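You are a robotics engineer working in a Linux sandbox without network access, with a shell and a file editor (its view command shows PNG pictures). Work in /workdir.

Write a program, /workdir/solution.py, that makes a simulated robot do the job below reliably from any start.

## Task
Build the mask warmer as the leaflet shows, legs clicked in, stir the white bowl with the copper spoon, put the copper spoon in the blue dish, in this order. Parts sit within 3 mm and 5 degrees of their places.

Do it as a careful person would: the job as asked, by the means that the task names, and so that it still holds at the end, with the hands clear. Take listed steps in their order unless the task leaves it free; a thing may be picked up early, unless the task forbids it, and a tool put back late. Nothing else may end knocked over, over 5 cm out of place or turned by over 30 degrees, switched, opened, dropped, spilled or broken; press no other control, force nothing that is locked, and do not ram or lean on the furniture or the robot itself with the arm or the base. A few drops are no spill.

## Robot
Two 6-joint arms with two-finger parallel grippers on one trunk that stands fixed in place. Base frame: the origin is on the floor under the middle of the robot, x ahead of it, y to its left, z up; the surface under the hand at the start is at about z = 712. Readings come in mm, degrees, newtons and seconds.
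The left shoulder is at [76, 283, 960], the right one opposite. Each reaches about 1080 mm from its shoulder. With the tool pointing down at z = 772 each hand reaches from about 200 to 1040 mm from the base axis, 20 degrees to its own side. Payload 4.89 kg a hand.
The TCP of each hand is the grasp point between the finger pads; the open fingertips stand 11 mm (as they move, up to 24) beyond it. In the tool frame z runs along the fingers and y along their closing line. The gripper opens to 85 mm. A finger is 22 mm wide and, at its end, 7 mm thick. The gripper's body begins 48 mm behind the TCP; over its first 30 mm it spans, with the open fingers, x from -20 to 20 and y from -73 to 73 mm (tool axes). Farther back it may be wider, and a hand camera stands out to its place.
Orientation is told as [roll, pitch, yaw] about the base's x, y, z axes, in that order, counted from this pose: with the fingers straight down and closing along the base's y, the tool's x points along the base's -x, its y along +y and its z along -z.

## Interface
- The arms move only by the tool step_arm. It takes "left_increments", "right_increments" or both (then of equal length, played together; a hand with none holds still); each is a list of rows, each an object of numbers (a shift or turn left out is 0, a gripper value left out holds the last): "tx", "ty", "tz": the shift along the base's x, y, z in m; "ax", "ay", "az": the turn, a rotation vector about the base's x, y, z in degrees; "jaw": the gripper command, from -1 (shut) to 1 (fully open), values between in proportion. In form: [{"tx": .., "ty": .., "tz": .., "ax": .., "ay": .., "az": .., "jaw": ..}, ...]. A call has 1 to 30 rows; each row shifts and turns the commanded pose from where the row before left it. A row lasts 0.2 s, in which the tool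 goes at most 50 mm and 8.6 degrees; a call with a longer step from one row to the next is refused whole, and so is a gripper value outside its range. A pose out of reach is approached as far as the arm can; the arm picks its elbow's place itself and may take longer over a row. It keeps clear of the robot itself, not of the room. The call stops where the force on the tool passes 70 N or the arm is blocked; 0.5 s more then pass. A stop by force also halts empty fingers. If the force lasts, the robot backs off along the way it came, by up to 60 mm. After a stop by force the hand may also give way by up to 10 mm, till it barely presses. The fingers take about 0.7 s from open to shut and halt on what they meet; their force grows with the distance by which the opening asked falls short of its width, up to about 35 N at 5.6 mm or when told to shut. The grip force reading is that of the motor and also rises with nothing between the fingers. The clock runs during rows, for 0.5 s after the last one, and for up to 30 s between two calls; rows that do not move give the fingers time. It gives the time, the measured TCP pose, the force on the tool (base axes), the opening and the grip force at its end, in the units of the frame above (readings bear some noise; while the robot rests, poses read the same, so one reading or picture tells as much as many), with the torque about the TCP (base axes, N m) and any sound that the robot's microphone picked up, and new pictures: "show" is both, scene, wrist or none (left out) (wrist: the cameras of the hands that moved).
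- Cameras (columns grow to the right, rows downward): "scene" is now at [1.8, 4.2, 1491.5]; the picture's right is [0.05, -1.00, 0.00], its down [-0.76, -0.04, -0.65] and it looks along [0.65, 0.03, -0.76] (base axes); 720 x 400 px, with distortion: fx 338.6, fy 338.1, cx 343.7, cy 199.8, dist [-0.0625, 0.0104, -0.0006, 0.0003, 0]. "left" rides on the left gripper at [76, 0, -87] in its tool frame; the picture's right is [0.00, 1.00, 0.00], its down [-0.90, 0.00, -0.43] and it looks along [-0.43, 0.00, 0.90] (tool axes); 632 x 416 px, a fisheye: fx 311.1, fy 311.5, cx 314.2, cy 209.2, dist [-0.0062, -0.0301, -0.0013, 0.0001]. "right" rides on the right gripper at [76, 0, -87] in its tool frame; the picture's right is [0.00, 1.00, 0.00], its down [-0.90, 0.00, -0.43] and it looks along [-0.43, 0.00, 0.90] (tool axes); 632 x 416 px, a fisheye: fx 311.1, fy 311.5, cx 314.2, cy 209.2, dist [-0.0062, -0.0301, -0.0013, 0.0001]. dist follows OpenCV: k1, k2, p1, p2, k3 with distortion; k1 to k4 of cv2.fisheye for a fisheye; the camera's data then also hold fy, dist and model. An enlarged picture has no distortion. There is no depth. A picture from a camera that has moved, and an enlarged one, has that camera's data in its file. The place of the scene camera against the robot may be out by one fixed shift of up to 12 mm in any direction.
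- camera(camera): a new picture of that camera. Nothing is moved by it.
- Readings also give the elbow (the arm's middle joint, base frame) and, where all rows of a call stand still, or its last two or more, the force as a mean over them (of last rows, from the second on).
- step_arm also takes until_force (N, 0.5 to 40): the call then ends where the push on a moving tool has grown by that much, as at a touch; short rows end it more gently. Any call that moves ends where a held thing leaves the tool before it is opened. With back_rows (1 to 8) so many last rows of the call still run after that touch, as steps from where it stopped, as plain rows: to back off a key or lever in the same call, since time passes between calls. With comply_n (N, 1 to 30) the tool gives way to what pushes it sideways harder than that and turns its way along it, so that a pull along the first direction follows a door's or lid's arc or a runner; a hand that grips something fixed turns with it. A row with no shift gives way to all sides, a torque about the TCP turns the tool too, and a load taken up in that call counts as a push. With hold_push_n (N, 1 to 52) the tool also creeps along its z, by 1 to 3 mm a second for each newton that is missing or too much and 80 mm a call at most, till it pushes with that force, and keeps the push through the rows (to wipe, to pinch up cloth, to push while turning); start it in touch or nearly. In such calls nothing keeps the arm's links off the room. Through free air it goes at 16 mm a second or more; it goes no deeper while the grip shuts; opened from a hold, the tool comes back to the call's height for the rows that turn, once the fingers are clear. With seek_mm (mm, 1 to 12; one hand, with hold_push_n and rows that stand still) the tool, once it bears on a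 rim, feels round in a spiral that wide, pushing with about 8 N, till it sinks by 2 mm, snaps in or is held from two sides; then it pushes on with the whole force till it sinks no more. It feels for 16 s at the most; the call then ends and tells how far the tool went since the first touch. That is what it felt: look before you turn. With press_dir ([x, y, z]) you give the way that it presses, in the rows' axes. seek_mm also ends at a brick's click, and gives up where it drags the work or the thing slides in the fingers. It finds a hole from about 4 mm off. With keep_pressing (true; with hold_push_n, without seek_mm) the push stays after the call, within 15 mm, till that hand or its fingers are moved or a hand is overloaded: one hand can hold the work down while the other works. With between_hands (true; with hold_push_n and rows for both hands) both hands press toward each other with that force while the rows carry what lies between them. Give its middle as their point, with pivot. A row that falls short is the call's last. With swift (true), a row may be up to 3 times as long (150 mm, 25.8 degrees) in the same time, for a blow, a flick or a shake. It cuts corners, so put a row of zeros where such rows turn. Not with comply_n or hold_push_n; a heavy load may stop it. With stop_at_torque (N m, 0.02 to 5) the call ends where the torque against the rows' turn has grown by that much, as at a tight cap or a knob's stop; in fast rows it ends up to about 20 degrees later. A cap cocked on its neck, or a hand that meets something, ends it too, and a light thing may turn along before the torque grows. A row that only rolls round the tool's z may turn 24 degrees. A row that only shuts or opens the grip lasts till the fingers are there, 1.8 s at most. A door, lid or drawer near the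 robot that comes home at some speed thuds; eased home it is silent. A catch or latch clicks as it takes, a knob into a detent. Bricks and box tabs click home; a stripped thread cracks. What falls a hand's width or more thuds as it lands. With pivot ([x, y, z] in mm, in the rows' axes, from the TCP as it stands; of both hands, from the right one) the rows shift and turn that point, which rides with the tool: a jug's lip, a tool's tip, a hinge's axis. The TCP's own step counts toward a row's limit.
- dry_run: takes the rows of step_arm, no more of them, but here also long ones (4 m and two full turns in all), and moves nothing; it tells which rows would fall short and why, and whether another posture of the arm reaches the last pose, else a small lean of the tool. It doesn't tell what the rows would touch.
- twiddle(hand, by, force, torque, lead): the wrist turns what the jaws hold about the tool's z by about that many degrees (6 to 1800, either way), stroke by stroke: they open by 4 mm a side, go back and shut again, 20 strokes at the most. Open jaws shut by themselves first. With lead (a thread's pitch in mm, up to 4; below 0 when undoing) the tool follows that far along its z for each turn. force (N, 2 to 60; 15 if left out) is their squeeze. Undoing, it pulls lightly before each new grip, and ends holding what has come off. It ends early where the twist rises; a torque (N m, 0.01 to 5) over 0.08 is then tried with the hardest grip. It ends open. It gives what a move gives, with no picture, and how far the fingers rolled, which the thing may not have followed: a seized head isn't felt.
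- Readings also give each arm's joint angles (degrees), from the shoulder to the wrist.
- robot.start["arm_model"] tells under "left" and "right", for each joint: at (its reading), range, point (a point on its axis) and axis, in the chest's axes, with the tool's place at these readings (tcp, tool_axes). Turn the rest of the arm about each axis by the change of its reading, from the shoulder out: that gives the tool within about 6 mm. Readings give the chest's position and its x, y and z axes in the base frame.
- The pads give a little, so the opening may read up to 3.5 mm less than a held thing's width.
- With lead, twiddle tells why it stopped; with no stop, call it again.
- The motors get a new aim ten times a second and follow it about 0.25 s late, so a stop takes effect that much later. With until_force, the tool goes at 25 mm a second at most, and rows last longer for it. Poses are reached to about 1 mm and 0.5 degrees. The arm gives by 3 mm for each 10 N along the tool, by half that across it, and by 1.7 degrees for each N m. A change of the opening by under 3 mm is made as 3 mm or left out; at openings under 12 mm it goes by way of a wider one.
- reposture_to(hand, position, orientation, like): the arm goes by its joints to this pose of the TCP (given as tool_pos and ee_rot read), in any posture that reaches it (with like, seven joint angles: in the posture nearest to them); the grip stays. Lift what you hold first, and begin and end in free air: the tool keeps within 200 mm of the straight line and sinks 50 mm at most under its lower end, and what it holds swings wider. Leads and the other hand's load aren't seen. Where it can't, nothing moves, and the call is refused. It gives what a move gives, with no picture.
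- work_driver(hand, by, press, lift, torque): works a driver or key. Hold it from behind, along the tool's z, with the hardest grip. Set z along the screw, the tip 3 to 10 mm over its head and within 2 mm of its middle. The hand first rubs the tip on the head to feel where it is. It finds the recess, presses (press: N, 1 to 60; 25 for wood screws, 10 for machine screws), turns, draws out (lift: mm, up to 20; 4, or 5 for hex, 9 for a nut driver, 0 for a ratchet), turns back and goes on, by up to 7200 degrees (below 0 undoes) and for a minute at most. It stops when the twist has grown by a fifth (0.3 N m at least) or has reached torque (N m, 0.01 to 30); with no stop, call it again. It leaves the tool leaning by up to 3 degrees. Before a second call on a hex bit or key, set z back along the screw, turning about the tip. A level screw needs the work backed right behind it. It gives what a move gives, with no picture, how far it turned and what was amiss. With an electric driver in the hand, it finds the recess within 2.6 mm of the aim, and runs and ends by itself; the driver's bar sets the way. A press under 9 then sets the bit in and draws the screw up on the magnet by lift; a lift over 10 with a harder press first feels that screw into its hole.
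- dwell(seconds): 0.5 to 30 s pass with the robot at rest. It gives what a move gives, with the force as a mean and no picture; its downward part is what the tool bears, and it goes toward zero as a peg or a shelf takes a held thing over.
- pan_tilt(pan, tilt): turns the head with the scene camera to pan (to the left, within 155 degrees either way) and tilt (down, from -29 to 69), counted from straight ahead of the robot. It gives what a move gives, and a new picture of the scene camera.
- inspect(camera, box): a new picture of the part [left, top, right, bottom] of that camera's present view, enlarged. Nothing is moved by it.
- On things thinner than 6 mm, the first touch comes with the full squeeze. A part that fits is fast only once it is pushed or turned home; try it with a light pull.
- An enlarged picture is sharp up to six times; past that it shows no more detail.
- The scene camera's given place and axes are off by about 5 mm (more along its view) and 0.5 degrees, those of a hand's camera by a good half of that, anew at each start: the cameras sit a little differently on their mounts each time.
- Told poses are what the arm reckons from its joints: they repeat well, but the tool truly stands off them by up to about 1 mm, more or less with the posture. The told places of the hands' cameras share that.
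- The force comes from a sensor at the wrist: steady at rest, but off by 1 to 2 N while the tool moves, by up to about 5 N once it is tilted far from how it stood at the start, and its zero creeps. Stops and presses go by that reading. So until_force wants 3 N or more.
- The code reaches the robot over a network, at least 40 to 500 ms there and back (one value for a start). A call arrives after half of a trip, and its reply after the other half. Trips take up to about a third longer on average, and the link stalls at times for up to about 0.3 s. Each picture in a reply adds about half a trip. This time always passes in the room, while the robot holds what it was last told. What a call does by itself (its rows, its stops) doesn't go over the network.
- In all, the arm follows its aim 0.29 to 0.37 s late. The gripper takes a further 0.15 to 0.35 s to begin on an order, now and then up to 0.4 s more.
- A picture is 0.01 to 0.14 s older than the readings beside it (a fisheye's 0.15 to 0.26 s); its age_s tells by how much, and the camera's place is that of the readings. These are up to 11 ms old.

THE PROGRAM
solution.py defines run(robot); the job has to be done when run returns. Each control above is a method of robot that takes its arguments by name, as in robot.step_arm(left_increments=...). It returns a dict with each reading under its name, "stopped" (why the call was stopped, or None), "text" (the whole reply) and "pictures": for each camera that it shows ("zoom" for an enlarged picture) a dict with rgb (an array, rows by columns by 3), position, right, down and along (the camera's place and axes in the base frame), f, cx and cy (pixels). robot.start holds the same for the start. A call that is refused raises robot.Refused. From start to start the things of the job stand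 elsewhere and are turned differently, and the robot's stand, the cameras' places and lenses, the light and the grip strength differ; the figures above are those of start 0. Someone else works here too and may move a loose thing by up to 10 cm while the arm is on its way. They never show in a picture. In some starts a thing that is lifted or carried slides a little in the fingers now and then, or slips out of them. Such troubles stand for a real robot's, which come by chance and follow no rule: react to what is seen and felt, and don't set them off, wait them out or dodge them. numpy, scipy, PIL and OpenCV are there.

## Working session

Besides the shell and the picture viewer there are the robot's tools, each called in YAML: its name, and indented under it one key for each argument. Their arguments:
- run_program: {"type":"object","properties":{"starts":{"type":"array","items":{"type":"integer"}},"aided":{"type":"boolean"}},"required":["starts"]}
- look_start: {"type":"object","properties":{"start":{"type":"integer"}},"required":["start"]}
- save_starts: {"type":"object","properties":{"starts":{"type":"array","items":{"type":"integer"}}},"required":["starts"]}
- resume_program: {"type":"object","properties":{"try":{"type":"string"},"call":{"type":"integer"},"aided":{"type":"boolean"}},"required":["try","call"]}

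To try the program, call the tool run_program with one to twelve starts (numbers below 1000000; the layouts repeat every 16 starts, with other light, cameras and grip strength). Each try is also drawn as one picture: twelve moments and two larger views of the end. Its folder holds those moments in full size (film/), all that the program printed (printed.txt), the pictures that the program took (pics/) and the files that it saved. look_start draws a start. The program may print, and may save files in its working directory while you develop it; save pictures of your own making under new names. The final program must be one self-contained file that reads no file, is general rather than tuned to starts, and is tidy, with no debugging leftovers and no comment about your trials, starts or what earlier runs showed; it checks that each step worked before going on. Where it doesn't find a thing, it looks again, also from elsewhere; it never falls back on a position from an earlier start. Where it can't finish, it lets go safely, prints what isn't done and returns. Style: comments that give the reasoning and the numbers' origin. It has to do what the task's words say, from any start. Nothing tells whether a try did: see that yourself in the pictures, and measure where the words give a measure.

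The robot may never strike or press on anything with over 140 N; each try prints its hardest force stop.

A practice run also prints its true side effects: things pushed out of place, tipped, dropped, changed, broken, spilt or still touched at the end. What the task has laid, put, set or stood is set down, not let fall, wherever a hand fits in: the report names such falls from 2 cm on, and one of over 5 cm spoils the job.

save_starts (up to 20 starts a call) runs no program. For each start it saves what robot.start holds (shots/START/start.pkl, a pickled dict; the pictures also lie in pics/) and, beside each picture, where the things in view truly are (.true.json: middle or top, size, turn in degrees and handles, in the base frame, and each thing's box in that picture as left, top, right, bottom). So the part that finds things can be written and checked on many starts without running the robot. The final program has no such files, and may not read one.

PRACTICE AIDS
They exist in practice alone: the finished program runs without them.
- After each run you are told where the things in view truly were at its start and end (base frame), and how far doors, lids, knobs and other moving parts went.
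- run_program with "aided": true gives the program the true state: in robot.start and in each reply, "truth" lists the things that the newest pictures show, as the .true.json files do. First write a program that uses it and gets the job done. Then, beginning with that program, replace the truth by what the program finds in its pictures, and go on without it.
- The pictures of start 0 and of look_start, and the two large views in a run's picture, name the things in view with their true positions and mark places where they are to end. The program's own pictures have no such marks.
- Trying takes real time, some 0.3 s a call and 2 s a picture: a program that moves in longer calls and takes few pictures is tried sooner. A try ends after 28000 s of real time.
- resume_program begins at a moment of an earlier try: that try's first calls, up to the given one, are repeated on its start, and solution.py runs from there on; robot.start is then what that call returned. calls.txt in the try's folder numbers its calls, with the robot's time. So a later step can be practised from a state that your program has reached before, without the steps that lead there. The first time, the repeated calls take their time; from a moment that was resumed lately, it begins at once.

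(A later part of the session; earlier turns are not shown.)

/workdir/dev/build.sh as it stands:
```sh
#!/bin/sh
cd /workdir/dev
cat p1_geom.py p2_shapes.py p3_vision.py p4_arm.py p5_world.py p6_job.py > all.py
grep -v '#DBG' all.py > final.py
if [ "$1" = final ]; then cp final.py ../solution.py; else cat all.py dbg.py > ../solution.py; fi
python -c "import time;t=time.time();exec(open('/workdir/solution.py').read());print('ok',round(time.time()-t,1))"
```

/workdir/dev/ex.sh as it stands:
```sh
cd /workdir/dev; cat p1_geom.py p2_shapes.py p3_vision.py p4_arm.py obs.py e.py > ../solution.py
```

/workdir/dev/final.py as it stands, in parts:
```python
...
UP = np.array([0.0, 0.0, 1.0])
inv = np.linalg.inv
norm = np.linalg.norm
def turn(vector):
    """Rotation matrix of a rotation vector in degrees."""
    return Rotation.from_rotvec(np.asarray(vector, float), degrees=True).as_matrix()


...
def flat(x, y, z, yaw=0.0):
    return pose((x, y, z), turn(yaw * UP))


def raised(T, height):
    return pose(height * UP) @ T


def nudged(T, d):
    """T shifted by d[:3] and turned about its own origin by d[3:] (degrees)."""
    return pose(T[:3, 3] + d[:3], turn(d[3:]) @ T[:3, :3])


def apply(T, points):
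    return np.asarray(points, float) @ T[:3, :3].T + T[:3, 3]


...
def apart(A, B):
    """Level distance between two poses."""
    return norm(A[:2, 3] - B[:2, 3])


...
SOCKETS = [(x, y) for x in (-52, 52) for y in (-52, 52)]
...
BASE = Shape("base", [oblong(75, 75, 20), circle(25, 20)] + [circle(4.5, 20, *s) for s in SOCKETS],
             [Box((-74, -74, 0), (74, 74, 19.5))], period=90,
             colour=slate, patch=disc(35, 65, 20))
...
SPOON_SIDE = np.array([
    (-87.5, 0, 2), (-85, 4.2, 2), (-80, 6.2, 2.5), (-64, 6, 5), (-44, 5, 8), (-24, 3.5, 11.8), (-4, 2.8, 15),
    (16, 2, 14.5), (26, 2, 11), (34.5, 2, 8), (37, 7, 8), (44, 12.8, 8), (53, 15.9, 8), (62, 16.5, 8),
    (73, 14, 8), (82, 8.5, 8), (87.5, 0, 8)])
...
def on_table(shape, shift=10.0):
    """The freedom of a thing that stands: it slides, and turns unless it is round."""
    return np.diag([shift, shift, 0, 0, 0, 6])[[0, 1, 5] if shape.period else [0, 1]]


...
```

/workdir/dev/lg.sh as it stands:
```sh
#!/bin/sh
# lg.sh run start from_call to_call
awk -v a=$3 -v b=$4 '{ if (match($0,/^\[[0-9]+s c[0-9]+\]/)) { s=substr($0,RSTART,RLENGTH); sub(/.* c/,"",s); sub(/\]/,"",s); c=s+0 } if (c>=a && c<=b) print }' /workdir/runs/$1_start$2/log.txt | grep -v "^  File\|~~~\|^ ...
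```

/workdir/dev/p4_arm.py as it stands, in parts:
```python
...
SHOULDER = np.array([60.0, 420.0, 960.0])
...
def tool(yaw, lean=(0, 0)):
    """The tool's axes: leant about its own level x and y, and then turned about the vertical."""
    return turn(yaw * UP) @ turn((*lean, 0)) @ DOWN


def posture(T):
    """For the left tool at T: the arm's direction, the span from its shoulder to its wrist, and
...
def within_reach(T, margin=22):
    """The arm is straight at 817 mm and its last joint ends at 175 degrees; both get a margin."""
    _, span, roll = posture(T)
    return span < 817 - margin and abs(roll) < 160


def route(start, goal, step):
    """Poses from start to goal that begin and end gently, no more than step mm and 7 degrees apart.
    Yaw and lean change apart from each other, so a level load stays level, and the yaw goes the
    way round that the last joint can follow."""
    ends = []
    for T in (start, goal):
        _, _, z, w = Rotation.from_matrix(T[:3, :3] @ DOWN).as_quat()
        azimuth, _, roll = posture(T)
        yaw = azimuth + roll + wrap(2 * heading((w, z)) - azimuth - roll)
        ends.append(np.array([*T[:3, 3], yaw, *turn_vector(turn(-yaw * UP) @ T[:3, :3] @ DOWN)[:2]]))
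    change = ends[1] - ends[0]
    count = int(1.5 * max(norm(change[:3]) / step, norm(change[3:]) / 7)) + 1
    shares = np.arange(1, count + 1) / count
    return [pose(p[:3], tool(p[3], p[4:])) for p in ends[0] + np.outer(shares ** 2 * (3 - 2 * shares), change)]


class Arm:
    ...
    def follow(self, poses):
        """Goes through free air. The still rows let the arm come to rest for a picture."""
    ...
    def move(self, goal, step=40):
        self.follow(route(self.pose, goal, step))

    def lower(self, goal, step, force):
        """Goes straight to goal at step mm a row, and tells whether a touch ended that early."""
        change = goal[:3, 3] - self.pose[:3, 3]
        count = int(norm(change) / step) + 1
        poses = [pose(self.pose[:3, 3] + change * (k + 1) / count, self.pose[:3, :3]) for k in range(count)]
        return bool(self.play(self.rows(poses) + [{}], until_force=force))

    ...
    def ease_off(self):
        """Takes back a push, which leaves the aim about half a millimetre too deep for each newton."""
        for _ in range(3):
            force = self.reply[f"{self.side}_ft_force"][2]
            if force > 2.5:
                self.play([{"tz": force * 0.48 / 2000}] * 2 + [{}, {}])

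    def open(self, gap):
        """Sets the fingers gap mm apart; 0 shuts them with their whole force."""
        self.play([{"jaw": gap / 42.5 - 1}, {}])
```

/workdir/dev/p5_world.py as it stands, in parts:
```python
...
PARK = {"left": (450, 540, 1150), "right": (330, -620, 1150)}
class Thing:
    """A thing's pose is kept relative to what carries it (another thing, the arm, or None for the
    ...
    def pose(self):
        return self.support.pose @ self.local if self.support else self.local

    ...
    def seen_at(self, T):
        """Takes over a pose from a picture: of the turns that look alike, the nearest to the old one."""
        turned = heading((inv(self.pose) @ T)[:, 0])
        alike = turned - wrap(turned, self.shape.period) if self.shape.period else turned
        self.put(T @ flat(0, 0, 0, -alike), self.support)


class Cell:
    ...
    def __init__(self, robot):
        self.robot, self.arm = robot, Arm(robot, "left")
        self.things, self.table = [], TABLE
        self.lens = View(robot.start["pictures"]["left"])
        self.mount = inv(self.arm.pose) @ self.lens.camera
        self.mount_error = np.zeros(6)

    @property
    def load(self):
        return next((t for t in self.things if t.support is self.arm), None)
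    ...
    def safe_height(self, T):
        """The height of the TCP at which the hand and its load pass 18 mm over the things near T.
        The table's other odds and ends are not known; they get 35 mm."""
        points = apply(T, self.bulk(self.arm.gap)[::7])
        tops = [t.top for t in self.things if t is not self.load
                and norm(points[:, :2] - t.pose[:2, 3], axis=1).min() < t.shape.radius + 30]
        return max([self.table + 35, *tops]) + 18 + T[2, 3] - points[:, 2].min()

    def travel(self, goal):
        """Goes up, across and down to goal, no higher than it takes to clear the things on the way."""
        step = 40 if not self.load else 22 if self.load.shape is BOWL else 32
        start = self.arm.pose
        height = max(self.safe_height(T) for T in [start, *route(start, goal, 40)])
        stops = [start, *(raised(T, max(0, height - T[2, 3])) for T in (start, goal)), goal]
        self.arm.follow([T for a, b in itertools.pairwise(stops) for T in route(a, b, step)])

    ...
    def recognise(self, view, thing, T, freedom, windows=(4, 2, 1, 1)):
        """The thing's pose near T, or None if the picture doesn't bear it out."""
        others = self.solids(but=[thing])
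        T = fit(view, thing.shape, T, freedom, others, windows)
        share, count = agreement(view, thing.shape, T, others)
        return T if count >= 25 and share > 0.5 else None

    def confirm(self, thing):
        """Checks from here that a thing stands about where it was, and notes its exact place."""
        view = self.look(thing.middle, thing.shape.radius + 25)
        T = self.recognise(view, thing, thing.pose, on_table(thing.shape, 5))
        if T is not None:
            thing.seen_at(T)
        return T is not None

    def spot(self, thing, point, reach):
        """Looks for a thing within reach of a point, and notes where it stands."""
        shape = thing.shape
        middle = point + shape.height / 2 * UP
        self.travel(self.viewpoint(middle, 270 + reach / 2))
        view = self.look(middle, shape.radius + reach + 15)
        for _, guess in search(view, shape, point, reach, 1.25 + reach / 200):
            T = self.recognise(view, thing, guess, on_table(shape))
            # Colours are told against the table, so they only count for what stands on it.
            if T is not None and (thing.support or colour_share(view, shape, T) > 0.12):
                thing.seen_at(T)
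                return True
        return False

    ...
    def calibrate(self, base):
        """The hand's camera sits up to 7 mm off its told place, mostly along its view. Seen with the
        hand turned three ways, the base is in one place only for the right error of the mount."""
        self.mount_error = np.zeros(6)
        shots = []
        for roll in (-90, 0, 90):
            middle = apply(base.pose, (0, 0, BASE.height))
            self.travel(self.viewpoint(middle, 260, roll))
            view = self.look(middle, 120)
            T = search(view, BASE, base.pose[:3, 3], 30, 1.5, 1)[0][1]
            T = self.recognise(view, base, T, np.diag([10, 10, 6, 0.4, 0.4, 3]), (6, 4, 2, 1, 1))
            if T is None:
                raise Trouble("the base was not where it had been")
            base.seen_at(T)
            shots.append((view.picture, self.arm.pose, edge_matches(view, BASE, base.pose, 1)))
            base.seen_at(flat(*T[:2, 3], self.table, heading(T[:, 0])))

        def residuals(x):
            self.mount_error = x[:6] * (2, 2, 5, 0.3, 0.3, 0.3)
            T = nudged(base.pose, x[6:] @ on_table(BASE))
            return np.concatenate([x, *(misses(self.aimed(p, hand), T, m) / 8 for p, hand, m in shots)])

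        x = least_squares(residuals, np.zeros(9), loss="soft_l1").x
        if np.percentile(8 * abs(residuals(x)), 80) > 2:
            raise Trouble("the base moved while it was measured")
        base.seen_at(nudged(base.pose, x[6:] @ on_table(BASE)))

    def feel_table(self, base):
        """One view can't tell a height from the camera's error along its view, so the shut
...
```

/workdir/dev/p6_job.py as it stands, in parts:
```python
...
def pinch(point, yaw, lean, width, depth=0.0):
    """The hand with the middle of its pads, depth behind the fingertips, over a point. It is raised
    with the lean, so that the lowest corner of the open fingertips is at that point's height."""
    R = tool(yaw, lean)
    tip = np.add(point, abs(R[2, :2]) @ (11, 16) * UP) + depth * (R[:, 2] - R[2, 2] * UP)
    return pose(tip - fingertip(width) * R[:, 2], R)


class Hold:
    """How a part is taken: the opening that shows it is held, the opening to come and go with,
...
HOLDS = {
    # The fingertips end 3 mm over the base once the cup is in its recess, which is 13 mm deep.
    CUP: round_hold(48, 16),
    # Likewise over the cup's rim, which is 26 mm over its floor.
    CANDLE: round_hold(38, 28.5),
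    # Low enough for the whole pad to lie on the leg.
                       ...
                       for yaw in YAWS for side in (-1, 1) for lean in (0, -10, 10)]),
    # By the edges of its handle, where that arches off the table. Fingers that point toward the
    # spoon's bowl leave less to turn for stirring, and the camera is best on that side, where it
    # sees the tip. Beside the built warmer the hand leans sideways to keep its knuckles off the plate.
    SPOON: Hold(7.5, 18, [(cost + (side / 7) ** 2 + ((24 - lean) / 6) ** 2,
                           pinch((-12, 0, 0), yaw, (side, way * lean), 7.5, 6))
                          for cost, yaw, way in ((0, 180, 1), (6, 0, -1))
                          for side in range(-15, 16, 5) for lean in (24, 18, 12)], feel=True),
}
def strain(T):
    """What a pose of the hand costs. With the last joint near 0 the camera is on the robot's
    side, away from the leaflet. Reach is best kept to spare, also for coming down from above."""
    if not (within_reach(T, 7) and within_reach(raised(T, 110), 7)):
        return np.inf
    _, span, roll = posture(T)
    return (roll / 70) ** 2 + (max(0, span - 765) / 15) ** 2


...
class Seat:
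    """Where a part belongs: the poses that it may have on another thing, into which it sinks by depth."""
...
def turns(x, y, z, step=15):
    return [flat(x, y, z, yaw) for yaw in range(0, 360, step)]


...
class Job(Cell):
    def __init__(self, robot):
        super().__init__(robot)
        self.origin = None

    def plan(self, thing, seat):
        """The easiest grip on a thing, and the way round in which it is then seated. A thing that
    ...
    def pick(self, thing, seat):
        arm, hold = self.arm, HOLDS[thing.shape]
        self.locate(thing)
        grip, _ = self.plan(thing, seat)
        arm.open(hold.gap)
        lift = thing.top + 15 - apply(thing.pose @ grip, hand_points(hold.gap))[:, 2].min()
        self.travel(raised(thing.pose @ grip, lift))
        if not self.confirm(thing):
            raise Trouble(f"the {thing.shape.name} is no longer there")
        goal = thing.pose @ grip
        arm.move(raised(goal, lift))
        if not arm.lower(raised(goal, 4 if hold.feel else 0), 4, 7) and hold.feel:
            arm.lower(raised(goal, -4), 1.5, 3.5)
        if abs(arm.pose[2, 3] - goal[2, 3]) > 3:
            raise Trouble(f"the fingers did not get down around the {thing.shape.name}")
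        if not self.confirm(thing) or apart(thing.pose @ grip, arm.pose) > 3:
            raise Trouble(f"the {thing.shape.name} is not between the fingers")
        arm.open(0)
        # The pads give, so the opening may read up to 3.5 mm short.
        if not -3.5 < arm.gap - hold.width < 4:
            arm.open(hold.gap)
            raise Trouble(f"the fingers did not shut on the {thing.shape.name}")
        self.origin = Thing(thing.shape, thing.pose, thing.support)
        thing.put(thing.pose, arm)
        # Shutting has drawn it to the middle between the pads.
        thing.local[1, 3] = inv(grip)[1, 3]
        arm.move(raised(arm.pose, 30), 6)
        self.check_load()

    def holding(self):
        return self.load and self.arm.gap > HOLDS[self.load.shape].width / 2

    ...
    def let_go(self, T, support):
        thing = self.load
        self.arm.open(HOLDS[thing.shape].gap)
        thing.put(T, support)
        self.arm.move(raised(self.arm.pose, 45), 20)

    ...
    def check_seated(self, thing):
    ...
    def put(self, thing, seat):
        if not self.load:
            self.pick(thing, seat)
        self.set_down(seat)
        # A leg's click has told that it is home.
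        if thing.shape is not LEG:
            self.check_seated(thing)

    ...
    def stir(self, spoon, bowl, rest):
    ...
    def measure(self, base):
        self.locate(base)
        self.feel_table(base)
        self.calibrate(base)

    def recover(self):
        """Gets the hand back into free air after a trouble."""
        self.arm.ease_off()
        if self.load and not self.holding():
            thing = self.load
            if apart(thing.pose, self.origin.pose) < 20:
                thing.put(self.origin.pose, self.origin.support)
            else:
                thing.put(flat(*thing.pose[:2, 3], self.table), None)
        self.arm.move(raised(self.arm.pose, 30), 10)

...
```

```bash
cd /workdir/dev; python - <<'E'
s=open('p4_arm.py').read()
s=s.replace('''def route(start, goal, step):''','''def drawn_in(T):
    """T, shifted toward the shoulder if the arm would have to be all but straight for it."""
    azimuth, span, _ = posture(T)
    return pose(turn(azimuth * UP) @ (min(0, 1.1 * (807 - span)), 0, 0)) @ T


def route(start, goal, step):''')
open('p4_arm.py','w').write(s)
s=open('p5_world.py').read()
s=s.replace("self.arm.follow([T for a, b in","self.arm.follow([drawn_in(T) for a, b in")
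s=s.replace('''        self.mount_error = np.zeros(6)

    @property
    def load''','''        self.mount_error, self.calibrated = np.zeros(6), False

    @property
    def load''')
s=s.replace('''            T = self.recognise(view, thing, guess, on_table(shape))
''','''            # A camera that is off along its view shows things too high or too low.
            T = self.recognise(view, thing, guess, [*on_table(shape), (0, 0, 0 if self.calibrated else 6, 0, 0, 0)])
''').replace('''                thing.seen_at(T)
                return True
''','''                thing.seen_at(raised(T, point[2] - T[2, 3]))
                return True
''').replace('''        base.seen_at(nudged(base.pose, x[6:] @ on_table(BASE)))
''','''        base.seen_at(nudged(base.pose, x[6:] @ on_table(BASE)))
        self.calibrated = True
''')
open('p5_world.py','w').write(s)
s=open('p6_job.py').read()
s=s.replace('''    if not (within_reach(T, 7) and within_reach(raised(T, 110), 7)):
        return np.inf
    _, span, roll = posture(T)
    return (roll / 70) ** 2 + (max(0, span - 765) / 15) ** 2
''','''    _, span, roll = posture(raised(T, 90))
    return (roll / 70) ** 2 + (max(0, span - 765) / 15) ** 2 if span < 807 and within_reach(T, 10) else np.inf
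''')
s=s.replace("SPOON: Hold(7.5, 18,","SPOON: Hold(10, 21,").replace("pinch((-12, 0, 0), yaw, (side, way * lean), 7.5, 6))","pinch((-30, 0, 0), yaw, (side, way * lean), 10, 6))")
s=s.replace("""    # By the edges of its handle, where that arches off the table. Fingers that point toward the
    # spoon's bowl leave""","""    # By the edges of its handle, where that is off the table and wide enough not to roll over.
    # Fingers that point toward the spoon's bowl leave""")
s=s.replace("for side in range(-15, 16, 5)","for side in range(-10, 11, 5)")
s=s.replace("return self.load and self.arm.gap > HOLDS[self.load.shape].width / 2","return self.load and self.arm.gap > 1.5")
s=s.replace('''        self.arm.ease_off()
        if self.load and not self.holding():''','''        self.arm.ease_off()
        if self.load:
            self.arm.open(0)
        if self.load and not self.holding():''')
open('p6_job.py','w').write(s)
E
python - <<'E'
import pickle
d=pickle.load(open('/workdir/shots/0/start.pkl','rb'))
print(d['arm_model']['left']['range'])
E
cat >> t6.py <<'E'
    up=pose((2,0,10.5),turn((0,82,0)))@pose(-SPOON_SIDE[-1]*(1,0,1))
    _,loc=j.plan(spoon,Seat(bowl,[T@up for T in turns(0,0,0)],0)); M=bowl.pose@loc@g
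    print('      stir',np.round(posture(M)),'max on way',round(max(posture(T)[1] for T in route(V,raised(M,75),30))),'dish',np.round(posture(dish.pose@seat@g)))
E
python t6.py | paste - - | cut -c1-170
```

```text
[[-170.0, 170.0], [-95.0, 112.0], [0.0, 0.0], [2.0, 164.0], [-66.0, 273.0], [-170.0, 170.0], [-175.0, 175.0]]
0 [ 0.41  0.   -0.91] [-26. 790.   5.] 0 [-91. -39. 260.] 21	      stir [ -7. 697.  74.] max on way 852 dish [-46. 581.   6.]
1 [ 0.41  0.   -0.91] [-23. 766.   5.] 5 [-110.  -37.  253.] 25	      stir [ -4. 725.  70.] max on way 852 dish [-41. 547.   0.]
2 [ 0.21 -0.   -0.98] [-37. 768.   5.] 0 [-96. -23. 260.] 21	      stir [-32. 529.   1.] max on way 765 dish [-55. 758.  15.]
3 [ 0.41  0.   -0.91] [-28. 762.   5.] 10 [-132.  -20.  244.] 29	      stir [ -9. 739.  78.] max on way 869 dish [-47. 598.  12.]
4 [ 0.31 -0.   -0.95] [-25. 746.   5.] 0 [-90. -42. 260.] 21	      stir [-22. 507.   3.] max on way 741 dish [-44. 746.   2.]
[(np.float64(0.1), True), (np.float64(0.1), False), (inf, False), (np.float64(4.8), False)]	5 [ 0.41  0.08 -0.91] [-32. 682.   6.] 0 [-94. -32. 260.] 21
      stir [-22. 426.  -6.] max on way 677 dish [-50. 762.   7.]	6 [ 0.41 -0.   -0.91] [-32. 728.   5.] 0 [-94. -30. 260.] 21
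      stir [-26. 483.  -2.] max on way 723 dish [-53. 766.   9.]	[(np.float64(0.1), True), (np.float64(0.0), False), (inf, False), (inf, True)]
7 [ 0.41 -0.   -0.91] [-29. 735.   5.] 0 [-92. -36. 260.] 21	      stir [-21. 488.  -5.] max on way 730 dish [-48. 685.  13.]
8 [ 0.41  0.   -0.91] [-26. 790.   5.] 0 [-91. -39. 260.] 21	      stir [ -7. 697.  74.] max on way 852 dish [-44. 611.  -7.]
9 [ 0.41 -0.   -0.91] [-36. 723.   5.] 0 [-96. -24. 260.] 21	      stir [-31. 481.   1.] max on way 718 dish [-55. 738.  15.]
10 [ 0.41  0.   -0.91] [-37. 778.   5.] 5 [-116.   -9.  253.] 25	      stir [-18. 743.  69.] max on way 866 dish [-57. 611.  14.]
11 [ 0.31 -0.   -0.95] [-26. 790.   5.] 0 [-91. -39. 260.] 21	      stir [-24. 557.   4.] max on way 785 dish [-45. 765.   2.]
12 [ 0.41 -0.   -0.91] [-22. 758.   5.] 0 [-87. -47. 260.] 21	      stir [-17. 521.   1.] max on way 754 dish [-41. 718.  -5.]
[(np.float64(2.7), False), (np.float64(1.9), True), (np.float64(1.4), True), (np.float64(0.8), False)]	Traceback (most recent call last):
  File "/workdir/dev/t6.py", line 11, in <module>
    try: g,seat=j.plan(spoon,Seat(dish,turns(0,0,3,180),12))
                ~~~~~~^^^^^^^^^^^^^^^^^^^^^^^^^^^^^^^^^^^^^^
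  File "<string>", line 109, in plan
NoRoom: there is no room to handle the spoon

During handling of the above exception, another exception occurred:

Traceback (most recent call last):
  File "/workdir/dev/t6.py", line 15, in <module>
    spoon.put(pose(45 * away * spoon.pose[:3, 1]) @ spoon.pose, None); g,seat=j.plan(spoon,Seat(dish,turns(0,0,3,180),12))
                                                                              ~~~~~~^^^^^^^^^^^^^^^^^^^^^^^^^^^^^^^^^^^^^^
  File "<string>", line 109, in plan
NoRoom: there is no room to handle the spoon
```

```bash
cd /workdir/dev; python - <<'E'
s=open('p4_arm.py').read()
s=s.replace("abs(roll) < 160","abs(roll) < 169")
open('p4_arm.py','w').write(s)
s=open('p6_job.py').read()
s=s.replace("for lean in (24, 18, 12)], feel=True)","for lean in (24, 18, 12, 6)], feel=True)")
s=s.replace("        self.origin = None\n","        self.origin, self.mishaps = None, 0\n")
s=s.replace("        self.origin = Thing(thing.shape, thing.pose, thing.support)\n","        self.origin, self.mishaps = Thing(thing.shape, thing.pose, thing.support), 0\n")
a=s.index('    def recover(self')
s=s[:a]+'''    def put_back(self):
        """Sets the load down by feel where it was taken from."""
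        goal = self.origin.pose @ inv(self.load.local)
        self.travel(raised(goal, 40))
        self.arm.lower(raised(goal, -15), 2, 4)
        self.let_go(self.origin.pose, self.origin.support)

    def recover(self):
        """Gets the hand back into free air after a trouble. A grip that has failed twice is given up."""
        self.arm.ease_off()
        if self.load:
            self.arm.open(0)
        if self.load and not self.holding():
            thing = self.load
            if apart(thing.pose, self.origin.pose) < 20:
                thing.put(self.origin.pose, self.origin.support)
            else:
                thing.put(flat(*thing.pose[:2, 3], self.table), None)
        self.arm.move(raised(self.arm.pose, np.clip(self.safe_height(self.arm.pose) - self.arm.pose[2, 3], 0, 100)), 10)
        self.mishaps += 1
        if self.load and self.mishaps >= 2:
            self.put_back()

    def attempt(self, task, step):
        """Tries a step till it works, and tells whether it did."""
        for tries in range(7):
            try:
                if tries:
                    self.recover()
                step()
                return True
            except (Trouble, self.robot.Refused) as trouble:
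                print(f"Trouble ({task}): {trouble}")
        return False

    def put_leg(self, legs, base, socket):
        leg = self.load or min((leg for leg in legs if leg.support is not base),
                               key=lambda leg: norm(leg.pose[:3, 3] - SHOULDER))
        self.put(leg, Seat(base, turns(*socket, 9.5), 11))

    def steps(self):
        """The job, in its order. The seats' heights and depths follow from the parts' sizes."""
        base, cup, candle, _, plate, bowl, spoon, dish, *legs = self.things
        rest = Seat(dish, turns(0, 0, 3, 180), 12)
        # The far legs go in first, so that the hand need not reach over the others.
        sockets = sorted(SOCKETS, key=lambda s: -norm(apply(base.pose, (*s, 0)) - SHOULDER))
        return [("measure the base", lambda: self.measure(base)),
                ("set the cup in the base", lambda: self.put(cup, Seat(base, turns(0, 0, 7), 13))),
                ("set the candle in the cup", lambda: self.put(candle, Seat(cup, turns(0, 0, 4), 26))),
                *((f"click in leg {n}", functools.partial(self.put_leg, legs, base, socket))
                  for n, socket in enumerate(sockets, 1)),
                ("lay the plate on the legs", lambda: self.put(plate, Seat(base, turns(0, 0, 86, 90), 12))),
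                ("set the bowl in the ring", lambda: self.put(bowl, Seat(plate, turns(0, 0, 5), 14))),
                ("stir the bowl", lambda: self.stir(spoon, bowl, rest)),
                ("lay the spoon in the dish", lambda: self.put(spoon, rest)),
                ("check that the warmer still stands", lambda: self.check_seated(bowl))]

    def withdraw(self):
        if self.load:
            self.put_back()
        self.travel(pose(PARK["left"], tool(0)))


def run(robot):
    job = Job(robot)
    if not job.attempt("survey the table", job.survey):
        print("Not done: the whole job.")
        return
    steps = job.steps()
    while steps and job.attempt(*steps[0]):
        steps.pop(0)
    job.attempt("take the hand away", job.withdraw)
    print("Not done: " + "; ".join(task for task, _ in steps) + "." if steps else "The job is done.")
'''
open('p6_job.py','w').write(s)
E
python t6.py | sed 's/np.float64//g' | cut -c1-100 | tail -8; ./build.sh
```

```text
12 [ 0.41 -0.   -0.91] [-22. 758.   5.] 0 [-87. -47. 260.] 21
      stir [-17. 521.   1.] max on way 754 dish [-41. 718.  -5.]
13 [ 0.1  -0.   -0.99] [-31. 789.   5.] 5 [-114.  -22.  253.] 25
      stir [-25. 593.  -1.] max on way 786 dish [-49. 779.  -3.]
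14 [ 0.41  0.   -0.91] [-28. 762.   5.] 10 [-132.  -20.  244.] 29
      stir [ -9. 739.  78.] max on way 869 dish [-45. 592.   3.]
15 [ 0.41 -0.   -0.91] [-29. 735.   5.] 0 [-92. -36. 260.] 21
      stir [-21. 488.  -5.] max on way 730 dish [-50. 758.  -4.]
ok 0.3
```

run_program:
  starts: [33,34,35,36,38,39]

```text
start 33: the program ran to its end; ended at 676 s after 296 calls; force stops 0; side effects: none; picture: runs/036_start33/film.png
truly, at the start (base frame, mm): red candle cup middle [525.0, 36.0, 727.0], turned 102.0 degrees; beeswax candle middle [658.0, 188.0, 732.0], turned -63.0 degrees; warming plate middle [999.0, 140.0, 721.0], turned 133.0 degrees; white bowl middle [614.0, -35.0, 744.0], turned -48.0 degrees; brass leg middle [920.0, 400.0, 765.0], turned -47.0 degrees; brass leg middle [883.0, 366.0, 765.0], turned -47.0 degrees; brass leg middle [847.0, 332.0, 765.0], turned -47.0 degrees; brass leg middle [810.0, 298.0, 765.0], turned -47.0 degrees; copper spoon middle [737.0, 166.0, 720.0], turned 45.0 degrees; blue dish top [555.0, -187.0, 715.0], turned -41.0 degrees; blue dish middle [555.0, -187.0, 719.0], turned -41.0 degrees; leg block middle [865.0, 349.0, 722.0], turned -137.0 degrees; honey tin middle [418.0, -241.0, 722.0], turned -135.0 degrees; wrapped shea bar middle [482.0, -298.0, 722.0], turned -127.0 degrees
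truly, at the end (base frame, mm): red candle cup middle [802.0, 32.0, 734.0], turned 116.0 degrees; beeswax candle middle [802.0, 32.0, 743.0], turned -64.0 degrees; warming plate middle [802.0, 32.0, 807.0], turned 134.0 degrees; white bowl middle [802.0, 31.0, 835.0], turned -50.0 degrees; brass leg middle [728.0, 32.0, 766.0], turned -72.0 degrees; brass leg middle [802.0, 106.0, 766.0], turned -65.0 degrees; brass leg middle [802.0, -42.0, 766.0], turned -81.0 degrees; brass leg middle [876.0, 32.0, 766.0], turned -65.0 degrees; copper spoon middle [555.0, -187.0, 724.0], turned -41.0 degrees; blue dish top [555.0, -187.0, 715.0], turned -41.0 degrees; pink gift box left back ear middle [306.0, -636.0, 713.0], turned to 0.0 degrees (shut 90.0, open 0.0); pink gift box left side middle [374.0, -569.0, 713.0], turned to 0.0 degrees (shut 90.0, open 0.0)
truly, parts that move: pink gift box left back ear turns from 90 (shut) to 0 (open) degrees: 0 at the start, 0 to 0 on the way, 0 at the end; pink gift box left side turns from 90 (shut) to 0 (open) degrees: 0 at the start, 0 to 0 on the way, 0 at the end; pink gift box inner wall turns from 90 (shut) to 0 (open) degrees: 0 at the start, 0 to 0 on the way, 0 at the end; pink gift box wall top turns from 90 (shut) to 0 (open) degrees: -0 at the start, -0 to -0 on the way, -0 at the end
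cpu 31 ['[582s c256] the spoon did not go into its place', '[586s c258] there is no room to handle the spoon'] | The job is done.

start 34: the program ran to its end; ended at 733 s after 301 calls; force stops 0; side effects: none; picture: runs/036_start34/film.png
truly, at the start (base frame, mm): red candle cup middle [446.0, -98.0, 727.0], turned 139.0 degrees; beeswax candle middle [385.0, -167.0, 732.0], turned -36.0 degrees; warming plate middle [898.0, 80.0, 721.0], turned 164.0 degrees; white bowl middle [536.0, -250.0, 744.0], turned -60.0 degrees; brass leg middle [775.0, 164.0, 765.0], turned -61.0 degrees; brass leg middle [731.0, 141.0, 765.0], turned -61.0 degrees; brass leg middle [687.0, 117.0, 765.0], turned -61.0 degrees; brass leg middle [643.0, 93.0, 765.0], turned -61.0 degrees; copper spoon middle [533.0, 0.0, 720.0], turned 87.0 degrees; blue dish top [372.0, -305.0, 715.0], turned -40.0 degrees; leaflet middle [767.0, -386.0, 845.0], turned -142.0 degrees; blue dish middle [372.0, -305.0, 719.0], turned -40.0 degrees; warmer base middle [662.0, -110.0, 722.0], turned -135.0 degrees; flat oil bottle middle [406.0, -495.0, 721.0], turned -55.0 degrees; wrapped shea bar middle [340.0, -439.0, 722.0], turned -127.0 degrees; leg block middle [709.0, 129.0, 722.0], turned -151.0 degrees
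truly, at the end (base frame, mm): red candle cup middle [660.0, -109.0, 734.0], turned 153.0 degrees; beeswax candle middle [660.0, -109.0, 743.0], turned -21.0 degrees; warming plate middle [662.0, -109.0, 807.0], turned 135.0 degrees; white bowl middle [661.0, -109.0, 835.0], turned -44.0 degrees; brass leg middle [587.0, -109.0, 766.0], turned -76.0 degrees; brass leg middle [661.0, -35.0, 766.0], turned -79.0 degrees; brass leg middle [661.0, -182.0, 766.0], turned -78.0 degrees; brass leg middle [735.0, -109.0, 766.0], turned -76.0 degrees; copper spoon middle [371.0, -304.0, 724.0], turned 140.0 degrees; blue dish top [372.0, -305.0, 715.0], turned -40.0 degrees; second window handle middle [697.0, -758.0, 1077.0], turned to 0.0 degrees (shut 0.0, open 90.0); pink gift box left front ear middle [301.0, -641.0, 713.0], turned to -0.0 degrees (shut 90.0, open 0.0)
truly, parts that move: second window handle turns from 0 (shut) to 90 (open) degrees: 0 at the start, 0 to 0 on the way, 0 at the end; pink gift box left front ear turns from 90 (shut) to 0 (open) degrees: -0 at the start, -0 to -0 on the way, -0 at the end; pink gift box inner wall turns from 90 (shut) to 0 (open) degrees: 0 at the start, 0 to 0 on the way, 0 at the end; pink gift box wall top turns from 90 (shut) to 0 (open) degrees: -0 at the start, -0 to -0 on the way, -0 at the end
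cpu 38 ['[470s c215] there is no room to handle the spoon', '[499s c224] there is no room to handle the spoon', '[689s c281] the spoon did not go into its place'] | The job is done.

start 35: the program ran to its end; ended at 668 s after 315 calls; force stops 0; side effects: none; picture: runs/036_start35/film.png
truly, at the start (base frame, mm): red candle cup middle [593.0, -42.0, 727.0], turned 33.0 degrees; beeswax candle middle [599.0, 67.0, 732.0], turned -105.0 degrees; warming plate middle [967.0, 118.0, 721.0], turned 62.0 degrees; white bowl middle [664.0, -142.0, 744.0], turned 40.0 degrees; brass leg middle [892.0, 292.0, 765.0], turned -46.0 degrees; brass leg middle [856.0, 258.0, 765.0], turned -46.0 degrees; brass leg middle [820.0, 223.0, 765.0], turned -46.0 degrees; brass leg middle [784.0, 189.0, 765.0], turned -46.0 degrees; copper spoon middle [715.0, 69.0, 720.0], turned 37.0 degrees; blue dish top [539.0, -254.0, 715.0], turned -34.0 degrees; blue dish middle [539.0, -254.0, 719.0], turned -34.0 degrees; flat oil bottle middle [548.0, -424.0, 721.0], turned -55.0 degrees; wrapped shea bar middle [482.0, -368.0, 722.0], turned -127.0 degrees; honey tin middle [418.0, -312.0, 722.0], turned -135.0 degrees; leaflet middle [991.0, -285.0, 845.0], turned -131.0 degrees; second window handle middle [838.0, -687.0, 1077.0], turned to 0.0 degrees (shut 0.0, open 90.0)
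truly, at the end (base frame, mm): red candle cup middle [801.0, -39.0, 734.0], turned 33.0 degrees; beeswax candle middle [801.0, -39.0, 743.0], turned -120.0 degrees; warming plate middle [801.0, -40.0, 807.0], turned 45.0 degrees; white bowl middle [801.0, -40.0, 835.0], turned 41.0 degrees; brass leg middle [728.0, -39.0, 766.0], turned -77.0 degrees; brass leg middle [801.0, 35.0, 766.0], turned -61.0 degrees; brass leg middle [802.0, -113.0, 766.0], turned -76.0 degrees; brass leg middle [875.0, -39.0, 766.0], turned -62.0 degrees; copper spoon middle [539.0, -252.0, 724.0], turned -33.0 degrees; blue dish top [539.0, -254.0, 715.0], turned -34.0 degrees; pink gift box left side middle [374.0, -640.0, 713.0], turned to 0.0 degrees (shut 90.0, open 0.0); pink gift box middle [296.0, -562.0, 713.0], turned 135.0 degrees; pink gift box left back ear middle [306.0, -707.0, 713.0], turned to 0.0 degrees (shut 90.0, open 0.0); pink gift box back wall middle [228.0, -629.0, 713.0], turned to -0.0 degrees (shut 90.0, open 0.0)
truly, parts that move: second window handle turns from 0 (shut) to 90 (open) degrees: 0 at the start, 0 to 0 on the way, 0 at the end; pink gift box left side turns from 90 (shut) to 0 (open) degrees: 0 at the start, 0 to 0 on the way, 0 at the end; pink gift box left back ear turns from 90 (shut) to 0 (open) degrees: 0 at the start, 0 to 0 on the way, 0 at the end; pink gift box back wall turns from 90 (shut) to 0 (open) degrees: -0 at the start, -0 to -0 on the way, -0 at the end; pink gift box inner wall turns from 90 (shut) to 0 (open) degrees: 0 at the start, 0 to 0 on the way, 0 at the end; pink gift box wall top turns from 90 (shut) to 0 (open) degrees: -0 at the start, -0 to -0 on the way, -0 at the end
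cpu 36 ['[528s c256] the spoon did not go into its place', '[557s c266] the spoon did not go into its place', '[584s c276] there is no room to handle the spoon', '[603s c285] the spoon is no longer there'] | The job is done.

start 36: the program ran to its end; ended at 456 s after 246 calls; force stops 0; side effects: none; picture: runs/036_start36/film.png
truly, at the start (base frame, mm): red candle cup middle [501.0, -40.0, 727.0], turned -76.0 degrees; beeswax candle middle [463.0, 25.0, 732.0], turned 66.0 degrees; warming plate middle [920.0, 146.0, 721.0], turned -4.0 degrees; white bowl middle [621.0, -111.0, 744.0], turned 25.0 degrees; brass leg middle [885.0, 370.0, 765.0], turned -57.0 degrees; brass leg middle [843.0, 343.0, 765.0], turned -57.0 degrees; brass leg middle [801.0, 316.0, 765.0], turned -57.0 degrees; brass leg middle [759.0, 289.0, 765.0], turned -57.0 degrees; copper spoon middle [611.0, 160.0, 720.0], turned -120.0 degrees; blue dish top [490.0, -185.0, 715.0], turned -42.0 degrees; blue dish middle [490.0, -185.0, 719.0], turned -42.0 degrees; wrapped shea bar middle [411.0, -298.0, 722.0], turned -127.0 degrees; flat oil bottle middle [477.0, -354.0, 721.0], turned -55.0 degrees; honey tin middle [347.0, -241.0, 722.0], turned -135.0 degrees; warmer base middle [733.0, 31.0, 722.0], turned -135.0 degrees
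truly, at the end (base frame, mm): red candle cup middle [900.0, 230.0, 746.0], turned -57.0 degrees; beeswax candle middle [899.0, 232.0, 755.0], turned 78.0 degrees; warming plate middle [921.0, 144.0, 721.0], turned -4.0 degrees; white bowl middle [620.0, -111.0, 744.0], turned 24.0 degrees; brass leg middle [680.0, 165.0, 719.0], turned 132.0 degrees; brass leg middle [878.0, 302.0, 768.0], turned -57.0 degrees; brass leg middle [921.0, 163.0, 787.0], turned -70.0 degrees; brass leg middle [970.0, 255.0, 776.0], turned -37.0 degrees; copper spoon middle [609.0, 166.0, 720.0], turned -119.0 degrees; blue dish top [490.0, -185.0, 715.0], turned -42.0 degrees; pink gift box left side middle [303.0, -569.0, 713.0], turned to 0.0 degrees (shut 90.0, open 0.0); second window handle middle [767.0, -617.0, 1077.0], turned to 0.0 degrees (shut 0.0, open 90.0); pink gift box left back ear middle [235.0, -636.0, 713.0], turned to 0.0 degrees (shut 90.0, open 0.0)
truly, parts that move: pink gift box left side turns from 90 (shut) to 0 (open) degrees: 0 at the start, 0 to 0 on the way, 0 at the end; second window handle turns from 0 (shut) to 90 (open) degrees: 0 at the start, 0 to 0 on the way, 0 at the end; pink gift box left back ear turns from 90 (shut) to 0 (open) degrees: 0 at the start, 0 to 0 on the way, 0 at the end; pink gift box inner wall turns from 90 (shut) to 0 (open) degrees: 0 at the start, 0 to 0 on the way, 0 at the end
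cpu 21 ['[281s c153] stopped in row 18 (left hand): the held thing left the tool; th', '[302s c167] the leg is not in the fingers as it was taken', '[321s c176] stopped in row 15 (left hand): the held thing left the tool; th', '[333s c184] the leg is no longer there', '[386s c213] it is out of reach', '[417s c228] stopped in row 30 (left hand): the held thing left the tool; th', '[441s c241] stopped in row 9 (left hand): the held thing left the tool; the'] | Not done: click in leg 4; lay the plate on the legs; set the bowl in the ring; stir the bowl; lay th

start 38: the program ran to its end; ended at 702 s after 320 calls; force stops 0; side effects: none; picture: runs/036_start38/film.png
truly, at the start (base frame, mm): red candle cup middle [394.0, -53.0, 727.0], turned -57.0 degrees; beeswax candle middle [433.0, 25.0, 732.0], turned 4.0 degrees; warming plate middle [803.0, 92.0, 721.0], turned -146.0 degrees; white bowl middle [547.0, -179.0, 744.0], turned 115.0 degrees; brass leg middle [767.0, 299.0, 765.0], turned -31.0 degrees; brass leg middle [741.0, 256.0, 765.0], turned -31.0 degrees; brass leg middle [715.0, 213.0, 765.0], turned -31.0 degrees; brass leg middle [690.0, 170.0, 765.0], turned -31.0 degrees; copper spoon middle [578.0, 76.0, 720.0], turned 41.0 degrees; blue dish top [367.0, -253.0, 715.0], turned -43.0 degrees; leaflet middle [783.0, -269.0, 845.0], turned -129.0 degrees; warmer base middle [662.0, -40.0, 722.0], turned -135.0 degrees; blue dish middle [367.0, -253.0, 719.0], turned -43.0 degrees; leg block middle [728.0, 234.0, 722.0], turned -121.0 degrees; flat oil bottle middle [406.0, -424.0, 721.0], turned -55.0 degrees
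truly, at the end (base frame, mm): red candle cup middle [660.0, -40.0, 734.0], turned -51.0 degrees; beeswax candle middle [661.0, -40.0, 743.0], turned 3.0 degrees; warming plate middle [661.0, -38.0, 807.0], turned -135.0 degrees; white bowl middle [662.0, -38.0, 835.0], turned 116.0 degrees; brass leg middle [587.0, -39.0, 766.0], turned -58.0 degrees; brass leg middle [661.0, 34.0, 766.0], turned -31.0 degrees; brass leg middle [660.0, -113.0, 766.0], turned -59.0 degrees; brass leg middle [734.0, -40.0, 766.0], turned -46.0 degrees; copper spoon middle [367.0, -252.0, 724.0], turned 137.0 degrees; blue dish top [367.0, -253.0, 715.0], turned -43.0 degrees; second window handle middle [696.0, -688.0, 1077.0], turned to 0.0 degrees (shut 0.0, open 90.0); pink gift box left front ear middle [301.0, -571.0, 713.0], turned to -0.0 degrees (shut 90.0, open 0.0); pink gift box left side middle [232.0, -640.0, 713.0], turned to 0.0 degrees (shut 90.0, open 0.0)
truly, parts that move: second window handle turns from 0 (shut) to 90 (open) degrees: 0 at the start, 0 to 0 on the way, 0 at the end; pink gift box left front ear turns from 90 (shut) to 0 (open) degrees: -0 at the start, -0 to -0 on the way, -0 at the end; pink gift box left side turns from 90 (shut) to 0 (open) degrees: 0 at the start, 0 to 0 on the way, 0 at the end; pink gift box inner wall turns from 90 (shut) to 0 (open) degrees: 0 at the start, 0 to 0 on the way, 0 at the end; pink gift box wall top turns from 90 (shut) to 0 (open) degrees: -0 at the start, -0 to -0 on the way, -0 at the end
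cpu 36 ['[63s c26] the cup is no longer there', '[425s c218] the bowl did not go into its place', '[605s c278] the spoon did not go into its place', '[609s c280] there is no room to handle the spoon'] | The job is done.

start 39: the program ran to its end; ended at 920 s after 388 calls; force stops 0; side effects: none; picture: runs/036_start39/film.png
truly, at the start (base frame, mm): red candle cup middle [435.0, -36.0, 727.0], turned -125.0 degrees; beeswax candle middle [483.0, 76.0, 732.0], turned 111.0 degrees; warming plate middle [874.0, 86.0, 721.0], turned 122.0 degrees; white bowl middle [595.0, -152.0, 744.0], turned -1.0 degrees; brass leg middle [839.0, 327.0, 765.0], turned -35.0 degrees; brass leg middle [811.0, 286.0, 765.0], turned -35.0 degrees; brass leg middle [782.0, 245.0, 765.0], turned -35.0 degrees; brass leg middle [754.0, 204.0, 765.0], turned -35.0 degrees; copper spoon middle [631.0, 128.0, 720.0], turned 58.0 degrees; blue dish top [370.0, -168.0, 715.0], turned -34.0 degrees; leg block middle [797.0, 266.0, 722.0], turned -125.0 degrees; blue dish middle [370.0, -168.0, 719.0], turned -34.0 degrees; warmer base middle [697.0, -4.0, 722.0], turned -135.0 degrees; wrapped shea bar middle [375.0, -333.0, 722.0], turned -127.0 degrees; flat oil bottle middle [441.0, -389.0, 721.0], turned -55.0 degrees; honey tin middle [312.0, -276.0, 722.0], turned -135.0 degrees
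truly, at the end (base frame, mm): red candle cup middle [694.0, -4.0, 734.0], turned -130.0 degrees; beeswax candle middle [695.0, -5.0, 743.0], turned 111.0 degrees; warming plate middle [694.0, -4.0, 807.0], turned 135.0 degrees; white bowl middle [695.0, -6.0, 835.0], turned 15.0 degrees; brass leg middle [621.0, -4.0, 766.0], turned -77.0 degrees; brass leg middle [694.0, 70.0, 766.0], turned -43.0 degrees; brass leg middle [695.0, -77.0, 766.0], turned -40.0 degrees; copper spoon middle [603.0, 156.0, 720.0], turned 70.0 degrees; blue dish top [371.0, -168.0, 715.0], turned -35.0 degrees; second window handle middle [732.0, -652.0, 1077.0], turned to 0.0 degrees (shut 0.0, open 90.0); pink gift box left side middle [268.0, -605.0, 713.0], turned to 0.0 degrees (shut 90.0, open 0.0); pink gift box left front ear middle [336.0, -536.0, 713.0], turned to -0.0 degrees (shut 90.0, open 0.0)
truly, parts that move: second window handle turns from 0 (shut) to 90 (open) degrees: 0 at the start, 0 to 0 on the way, 0 at the end; pink gift box left side turns from 90 (shut) to 0 (open) degrees: 0 at the start, 0 to 0 on the way, 0 at the end; pink gift box left front ear turns from 90 (shut) to 0 (open) degrees: -0 at the start, -0 to -0 on the way, -0 at the end; pink gift box inner wall turns from 90 (shut) to 0 (open) degrees: 0 at the start, 0 to 0 on the way, 0 at the end; pink gift box right front ear turns from 90 (shut) to 0 (open) degrees: -0 at the start, -0 to -0 on the way, -0 at the end; pink gift box wall top turns from 90 (shut) to 0 (open) degrees: -0 at the start, -0 to -0 on the way, -0 at the end
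cpu 46 ['[187s c88] the leg did not click', '[448s c225] there is no room to handle the spoon', '[575s c263] the spoon is not in the fingers as it was taken', '[581s c268] the spoon is not in the fingers as it was taken', '[755s c324] the spoon did not go into its place', '[759s c326] there is no room to handle the spoon', '[803s c343] the spoon is not between the fingers'] | Not done: lay the spoon in the dish; check that the warmer still stands.
```

```bash
cd /workdir/runs; L=../dev/lg.sh; $L 036 36 128 190 175 | grep -v "^Trouble\|lower (False\|line_up"
```

```text
[234s c128] #37 check_load leg ok (843.6,344.2,749.0 y32.1 t0.6) d=[ 0. -0. 0.1] r=[-0.1 -0.1 0. ] ag=0.95/60 col=1.00
 in hand leg [ 0.1 0.8 -1. ] [0.6 0.2 0. ] w 13.9
[234s c128] plan ('leg', 'pick', ([ 4., 685., -2.]), 'lean', 0, 'place', ([-15., 635., -0.]))
[240s c130] #38 confirm base ok (731.6,31.4,711.8 y44.7 t0.0) d=[-0.9 -0.1 0. ] r=[ 0. 0. -0.1] ag=0.99/216 col=0.79
[240s c131] #39 check_load leg ok (733.0,104.5,776.1 y14.8 t1.5) d=[ 0.1 -0. -0.3] r=[0.1 0.1 0. ] ag=1.00/53 col=1.00
 in hand leg [ 0.4 -0.4 -1.6] [-0.1 1.7 0. ] w 13.9
[246s c133] lower (True, ([ 0.5, -0.1, 2.9]), [1.8, -1.0, -0.2], '(732.8,105.0,721.2 y14.8 t0.2)')
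[247s c134] [730.1, 104.8, 788.3] w 13.9 g 39.0 F [-0.3, -0.1, 10.5] []
[249s c135] [731.3, 104.8, 782.0] w 13.9 g 38.8 F [-1.1, 1.9, 23.9] ['heard: snap']
[261s c142] #40 spot leg block ok (821.0,330.5,711.8 y32.0 t0.0) d=[ 0.1 -0.3 0. ] r=[0. 0. 0.2] ag=0.87/162 col=1.00
[261s c143] #41 confirm leg ok (885.6,370.2,720.8 y32.0 t0.0) d=[ 1.1 -0. 0. ] r=[ 0. 0. -0.] ag=0.99/96 col=1.00
[261s c143] plan ('leg', 'pick', ([ 6., 720., -4.]), 'lean', 0, 'place', ([-22., 604., 7.]))
[266s c146] #42 confirm leg ok (885.2,370.6,720.8 y32.0 t0.0) d=[-0.4 0.4 0. ] r=[ 0. 0. -0.] ag=0.99/96 col=1.00
[272s c149] #43 confirm leg ok (885.4,370.4,720.8 y32.0 t0.0) d=[ 0.2 -0.2 0. ] r=[ 0. 0. -0.] ag=1.00/95 col=1.00
[274s c150] [885.9, 370.8, 786.9] w 13.9 g 38.7 F [-0.2, -0.8, 1.0] []
[277s c152] #44 check_load leg ok (885.7,370.9,748.8 y32.0 t1.6) d=[ 0.2 -0. -0.3] r=[-0. 0. -0.] ag=1.00/61 col=1.00
 in hand leg [ 0.6 0.6 -2. ] [0.6 1.6 0. ] w 13.9
[277s c152] plan ('leg', 'pick', ([ 6., 723., -4.]), 'lean', 0, 'place', ([-22., 597., 7.]))
[281s c153] [720.4, 127.0, 896.3] w 0.0 g 28.2 F [0.4, -0.2, 0.0] ['heard: thud', 'stopped in row 18 (left hand): the held thing left the tool; the commanded pose is now the m
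[281s c153] TROUBLE stopped in row 18 (left hand): the held thing left the tool; the commanded pose is now the measured one
[282s c154] [720.3, 126.8, 896.1] w 0.0 g 28.7 F [0.3, -0.5, 0.1] []
[288s c158] #45 spot leg ok (732.1,104.9,711.8 y0.0 t0.0) d=[-2.7 1.6 0. ] r=[0. 0. 0.] ag=0.94/70 col=1.00
[288s c158] plan ('leg', 'pick', ([-15., 633., -0.]), 'lean', 0, 'place', ([-22., 604., 7.]))
[292s c161] #46 confirm leg ok (732.0,105.6,711.8 y0.0 t0.0) d=[-0. 0.7 0. ] r=[0. 0. 0.] ag=0.90/40 col=1.00
[298s c164] #47 confirm leg ok (731.8,105.5,711.8 y0.0 t0.0) d=[-0.3 -0.1 0. ] r=[0. 0. 0.] ag=0.95/40 col=1.00
[300s c165] [731.5, 104.9, 778.1] w 13.9 g 39.0 F [-0.6, -3.4, 0.6] []
[302s c167] #48 check_load leg NO (736.4,106.3,743.1 y0.0 t3.8) d=[-0.2 0.3 0.2] r=[ 0.2 0.1 -0. ] ag=0.92/13 col=1.00
[302s c167] TROUBLE the leg is not in the fingers as it was taken
[304s c168] [732.7, 106.2, 807.7] w 13.9 g 39.0 F [-0.3, 0.0, -13.5] []
[308s c169] plan ('leg', 'pick', ([-15., 654., -0.]), 'lean', 0, 'place', ([-22., 604., 7.]))
[311s c171] #49 confirm base NO (732.0,30.0,711.8 y44.0 t0.0) d=[ 0.4 -1.4 0. ] r=[ 0. 0. -0.7] ag=0.12/127 col=0.41
[315s c173] #50 spot base NO (714.6,62.9,711.8 y45.0 t0.0) d=[-1.3 -1.3 0. ] r=[ 0. 0. -0.1] ag=0.26/277 col=0.00
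[315s c173] #51 spot base NO (767.7,43.6,711.8 y15.3 t0.0) d=[1.9 0.8 0. ] r=[ 0. 0. -0.3] ag=0.08/281 col=0.23
[315s c173] #52 spot base NO (741.0,2.5,711.8 y22.9 t0.0) d=[-0.5 1.1 0. ] r=[ 0. 0. -0.4] ag=0.12/302 col=0.40
[315s c173] #53 spot base NO (699.0,21.2,711.8 y31.3 t0.0) d=[ 0.2 -0.2 0. ] r=[0. 0. 0.2] ag=0.11/256 col=0.01
[317s c175] #54 spot base NO (810.6,-88.7,711.8 y45.6 t0.0) d=[-1. -1.1 0. ] r=[0. 0. 0.9] ag=0.37/277 col=0.39
[317s c175] #55 spot base NO (646.7,-98.2,711.8 y79.2 t0.0) d=[0.9 1.1 0. ] r=[0. 0. 0.4] ag=0.19/212 col=0.18
[317s c175] #56 spot base NO (766.1,-60.7,711.8 y64.8 t0.0) d=[-0.6 1.5 0. ] r=[0. 0. 0.9] ag=0.22/285 col=0.46
[317s c175] #57 spot base ok (597.5,-92.4,711.8 y45.7 t0.0) d=[-1.4 -0.9 0. ] r=[ 0. 0. -1.1] ag=0.61/127 col=0.00
[321s c176] [643.4, 229.5, 1029.4] w 0.0 g 31.5 F [-0.1, -0.8, 0.9] ['heard: thud, thud', 'stopped in row 15 (left hand): the held thing left the tool; the commanded pose is n
[321s c176] TROUBLE stopped in row 15 (left hand): the held thing left the tool; the commanded pose is now the measured one
[322s c177] [643.2, 229.4, 1029.6] w 0.0 g 31.9 F [-0.1, -0.7, 0.5] []
[328s c181] #58 spot leg NO (633.0,250.5,711.8 y0.0 t0.0) d=[0.6 0.3 0. ] r=[0. 0. 0.] ag=0.27/96 col=1.00
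[328s c181] #59 spot leg ok (657.0,259.7,711.8 y0.0 t0.0) d=[-1. -0.6 0. ] r=[0. 0. 0.] ag=0.53/96 col=1.00
[328s c181] plan ('leg', 'pick', ([ -3., 507., 3.]), 'lean', 0, 'place', ([-22., 604., 7.]))
[333s c184] #60 confirm leg NO (658.2,258.7,711.8 y0.0 t0.0) d=[ 1.2 -0.9 0. ] r=[0. 0. 0.] ag=0.48/96 col=1.00
[333s c184] TROUBLE the leg is no longer there
[338s c188] #61 spot leg NO (685.1,254.5,711.8 y0.0 t0.0) d=[-1.8 0.5 0. ] r=[0. 0. 0.] ag=0.20/95 col=1.00
[338s c188] #62 spot leg NO (635.1,254.3,711.8 y0.0 t0.0) d=[0.9 0.3 0. ] r=[0. 0. 0.] ag=0.28/97 col=1.00
[338s c188] #63 spot leg NO (683.4,257.5,711.8 y0.0 t0.0) d=[-0.6 0.7 0. ] r=[0. 0. 0.] ag=0.23/96 col=1.00
[338s c188] #64 spot leg ok (656.3,258.4,711.8 y0.0 t0.0) d=[-0.7 0.2 0. ] r=[0. 0. 0.] ag=0.51/96 col=1.00
[338s c188] plan ('leg', 'pick', ([ -3., 507., 3.]), 'lean', 0, 'place', ([-22., 604., 7.]))
```

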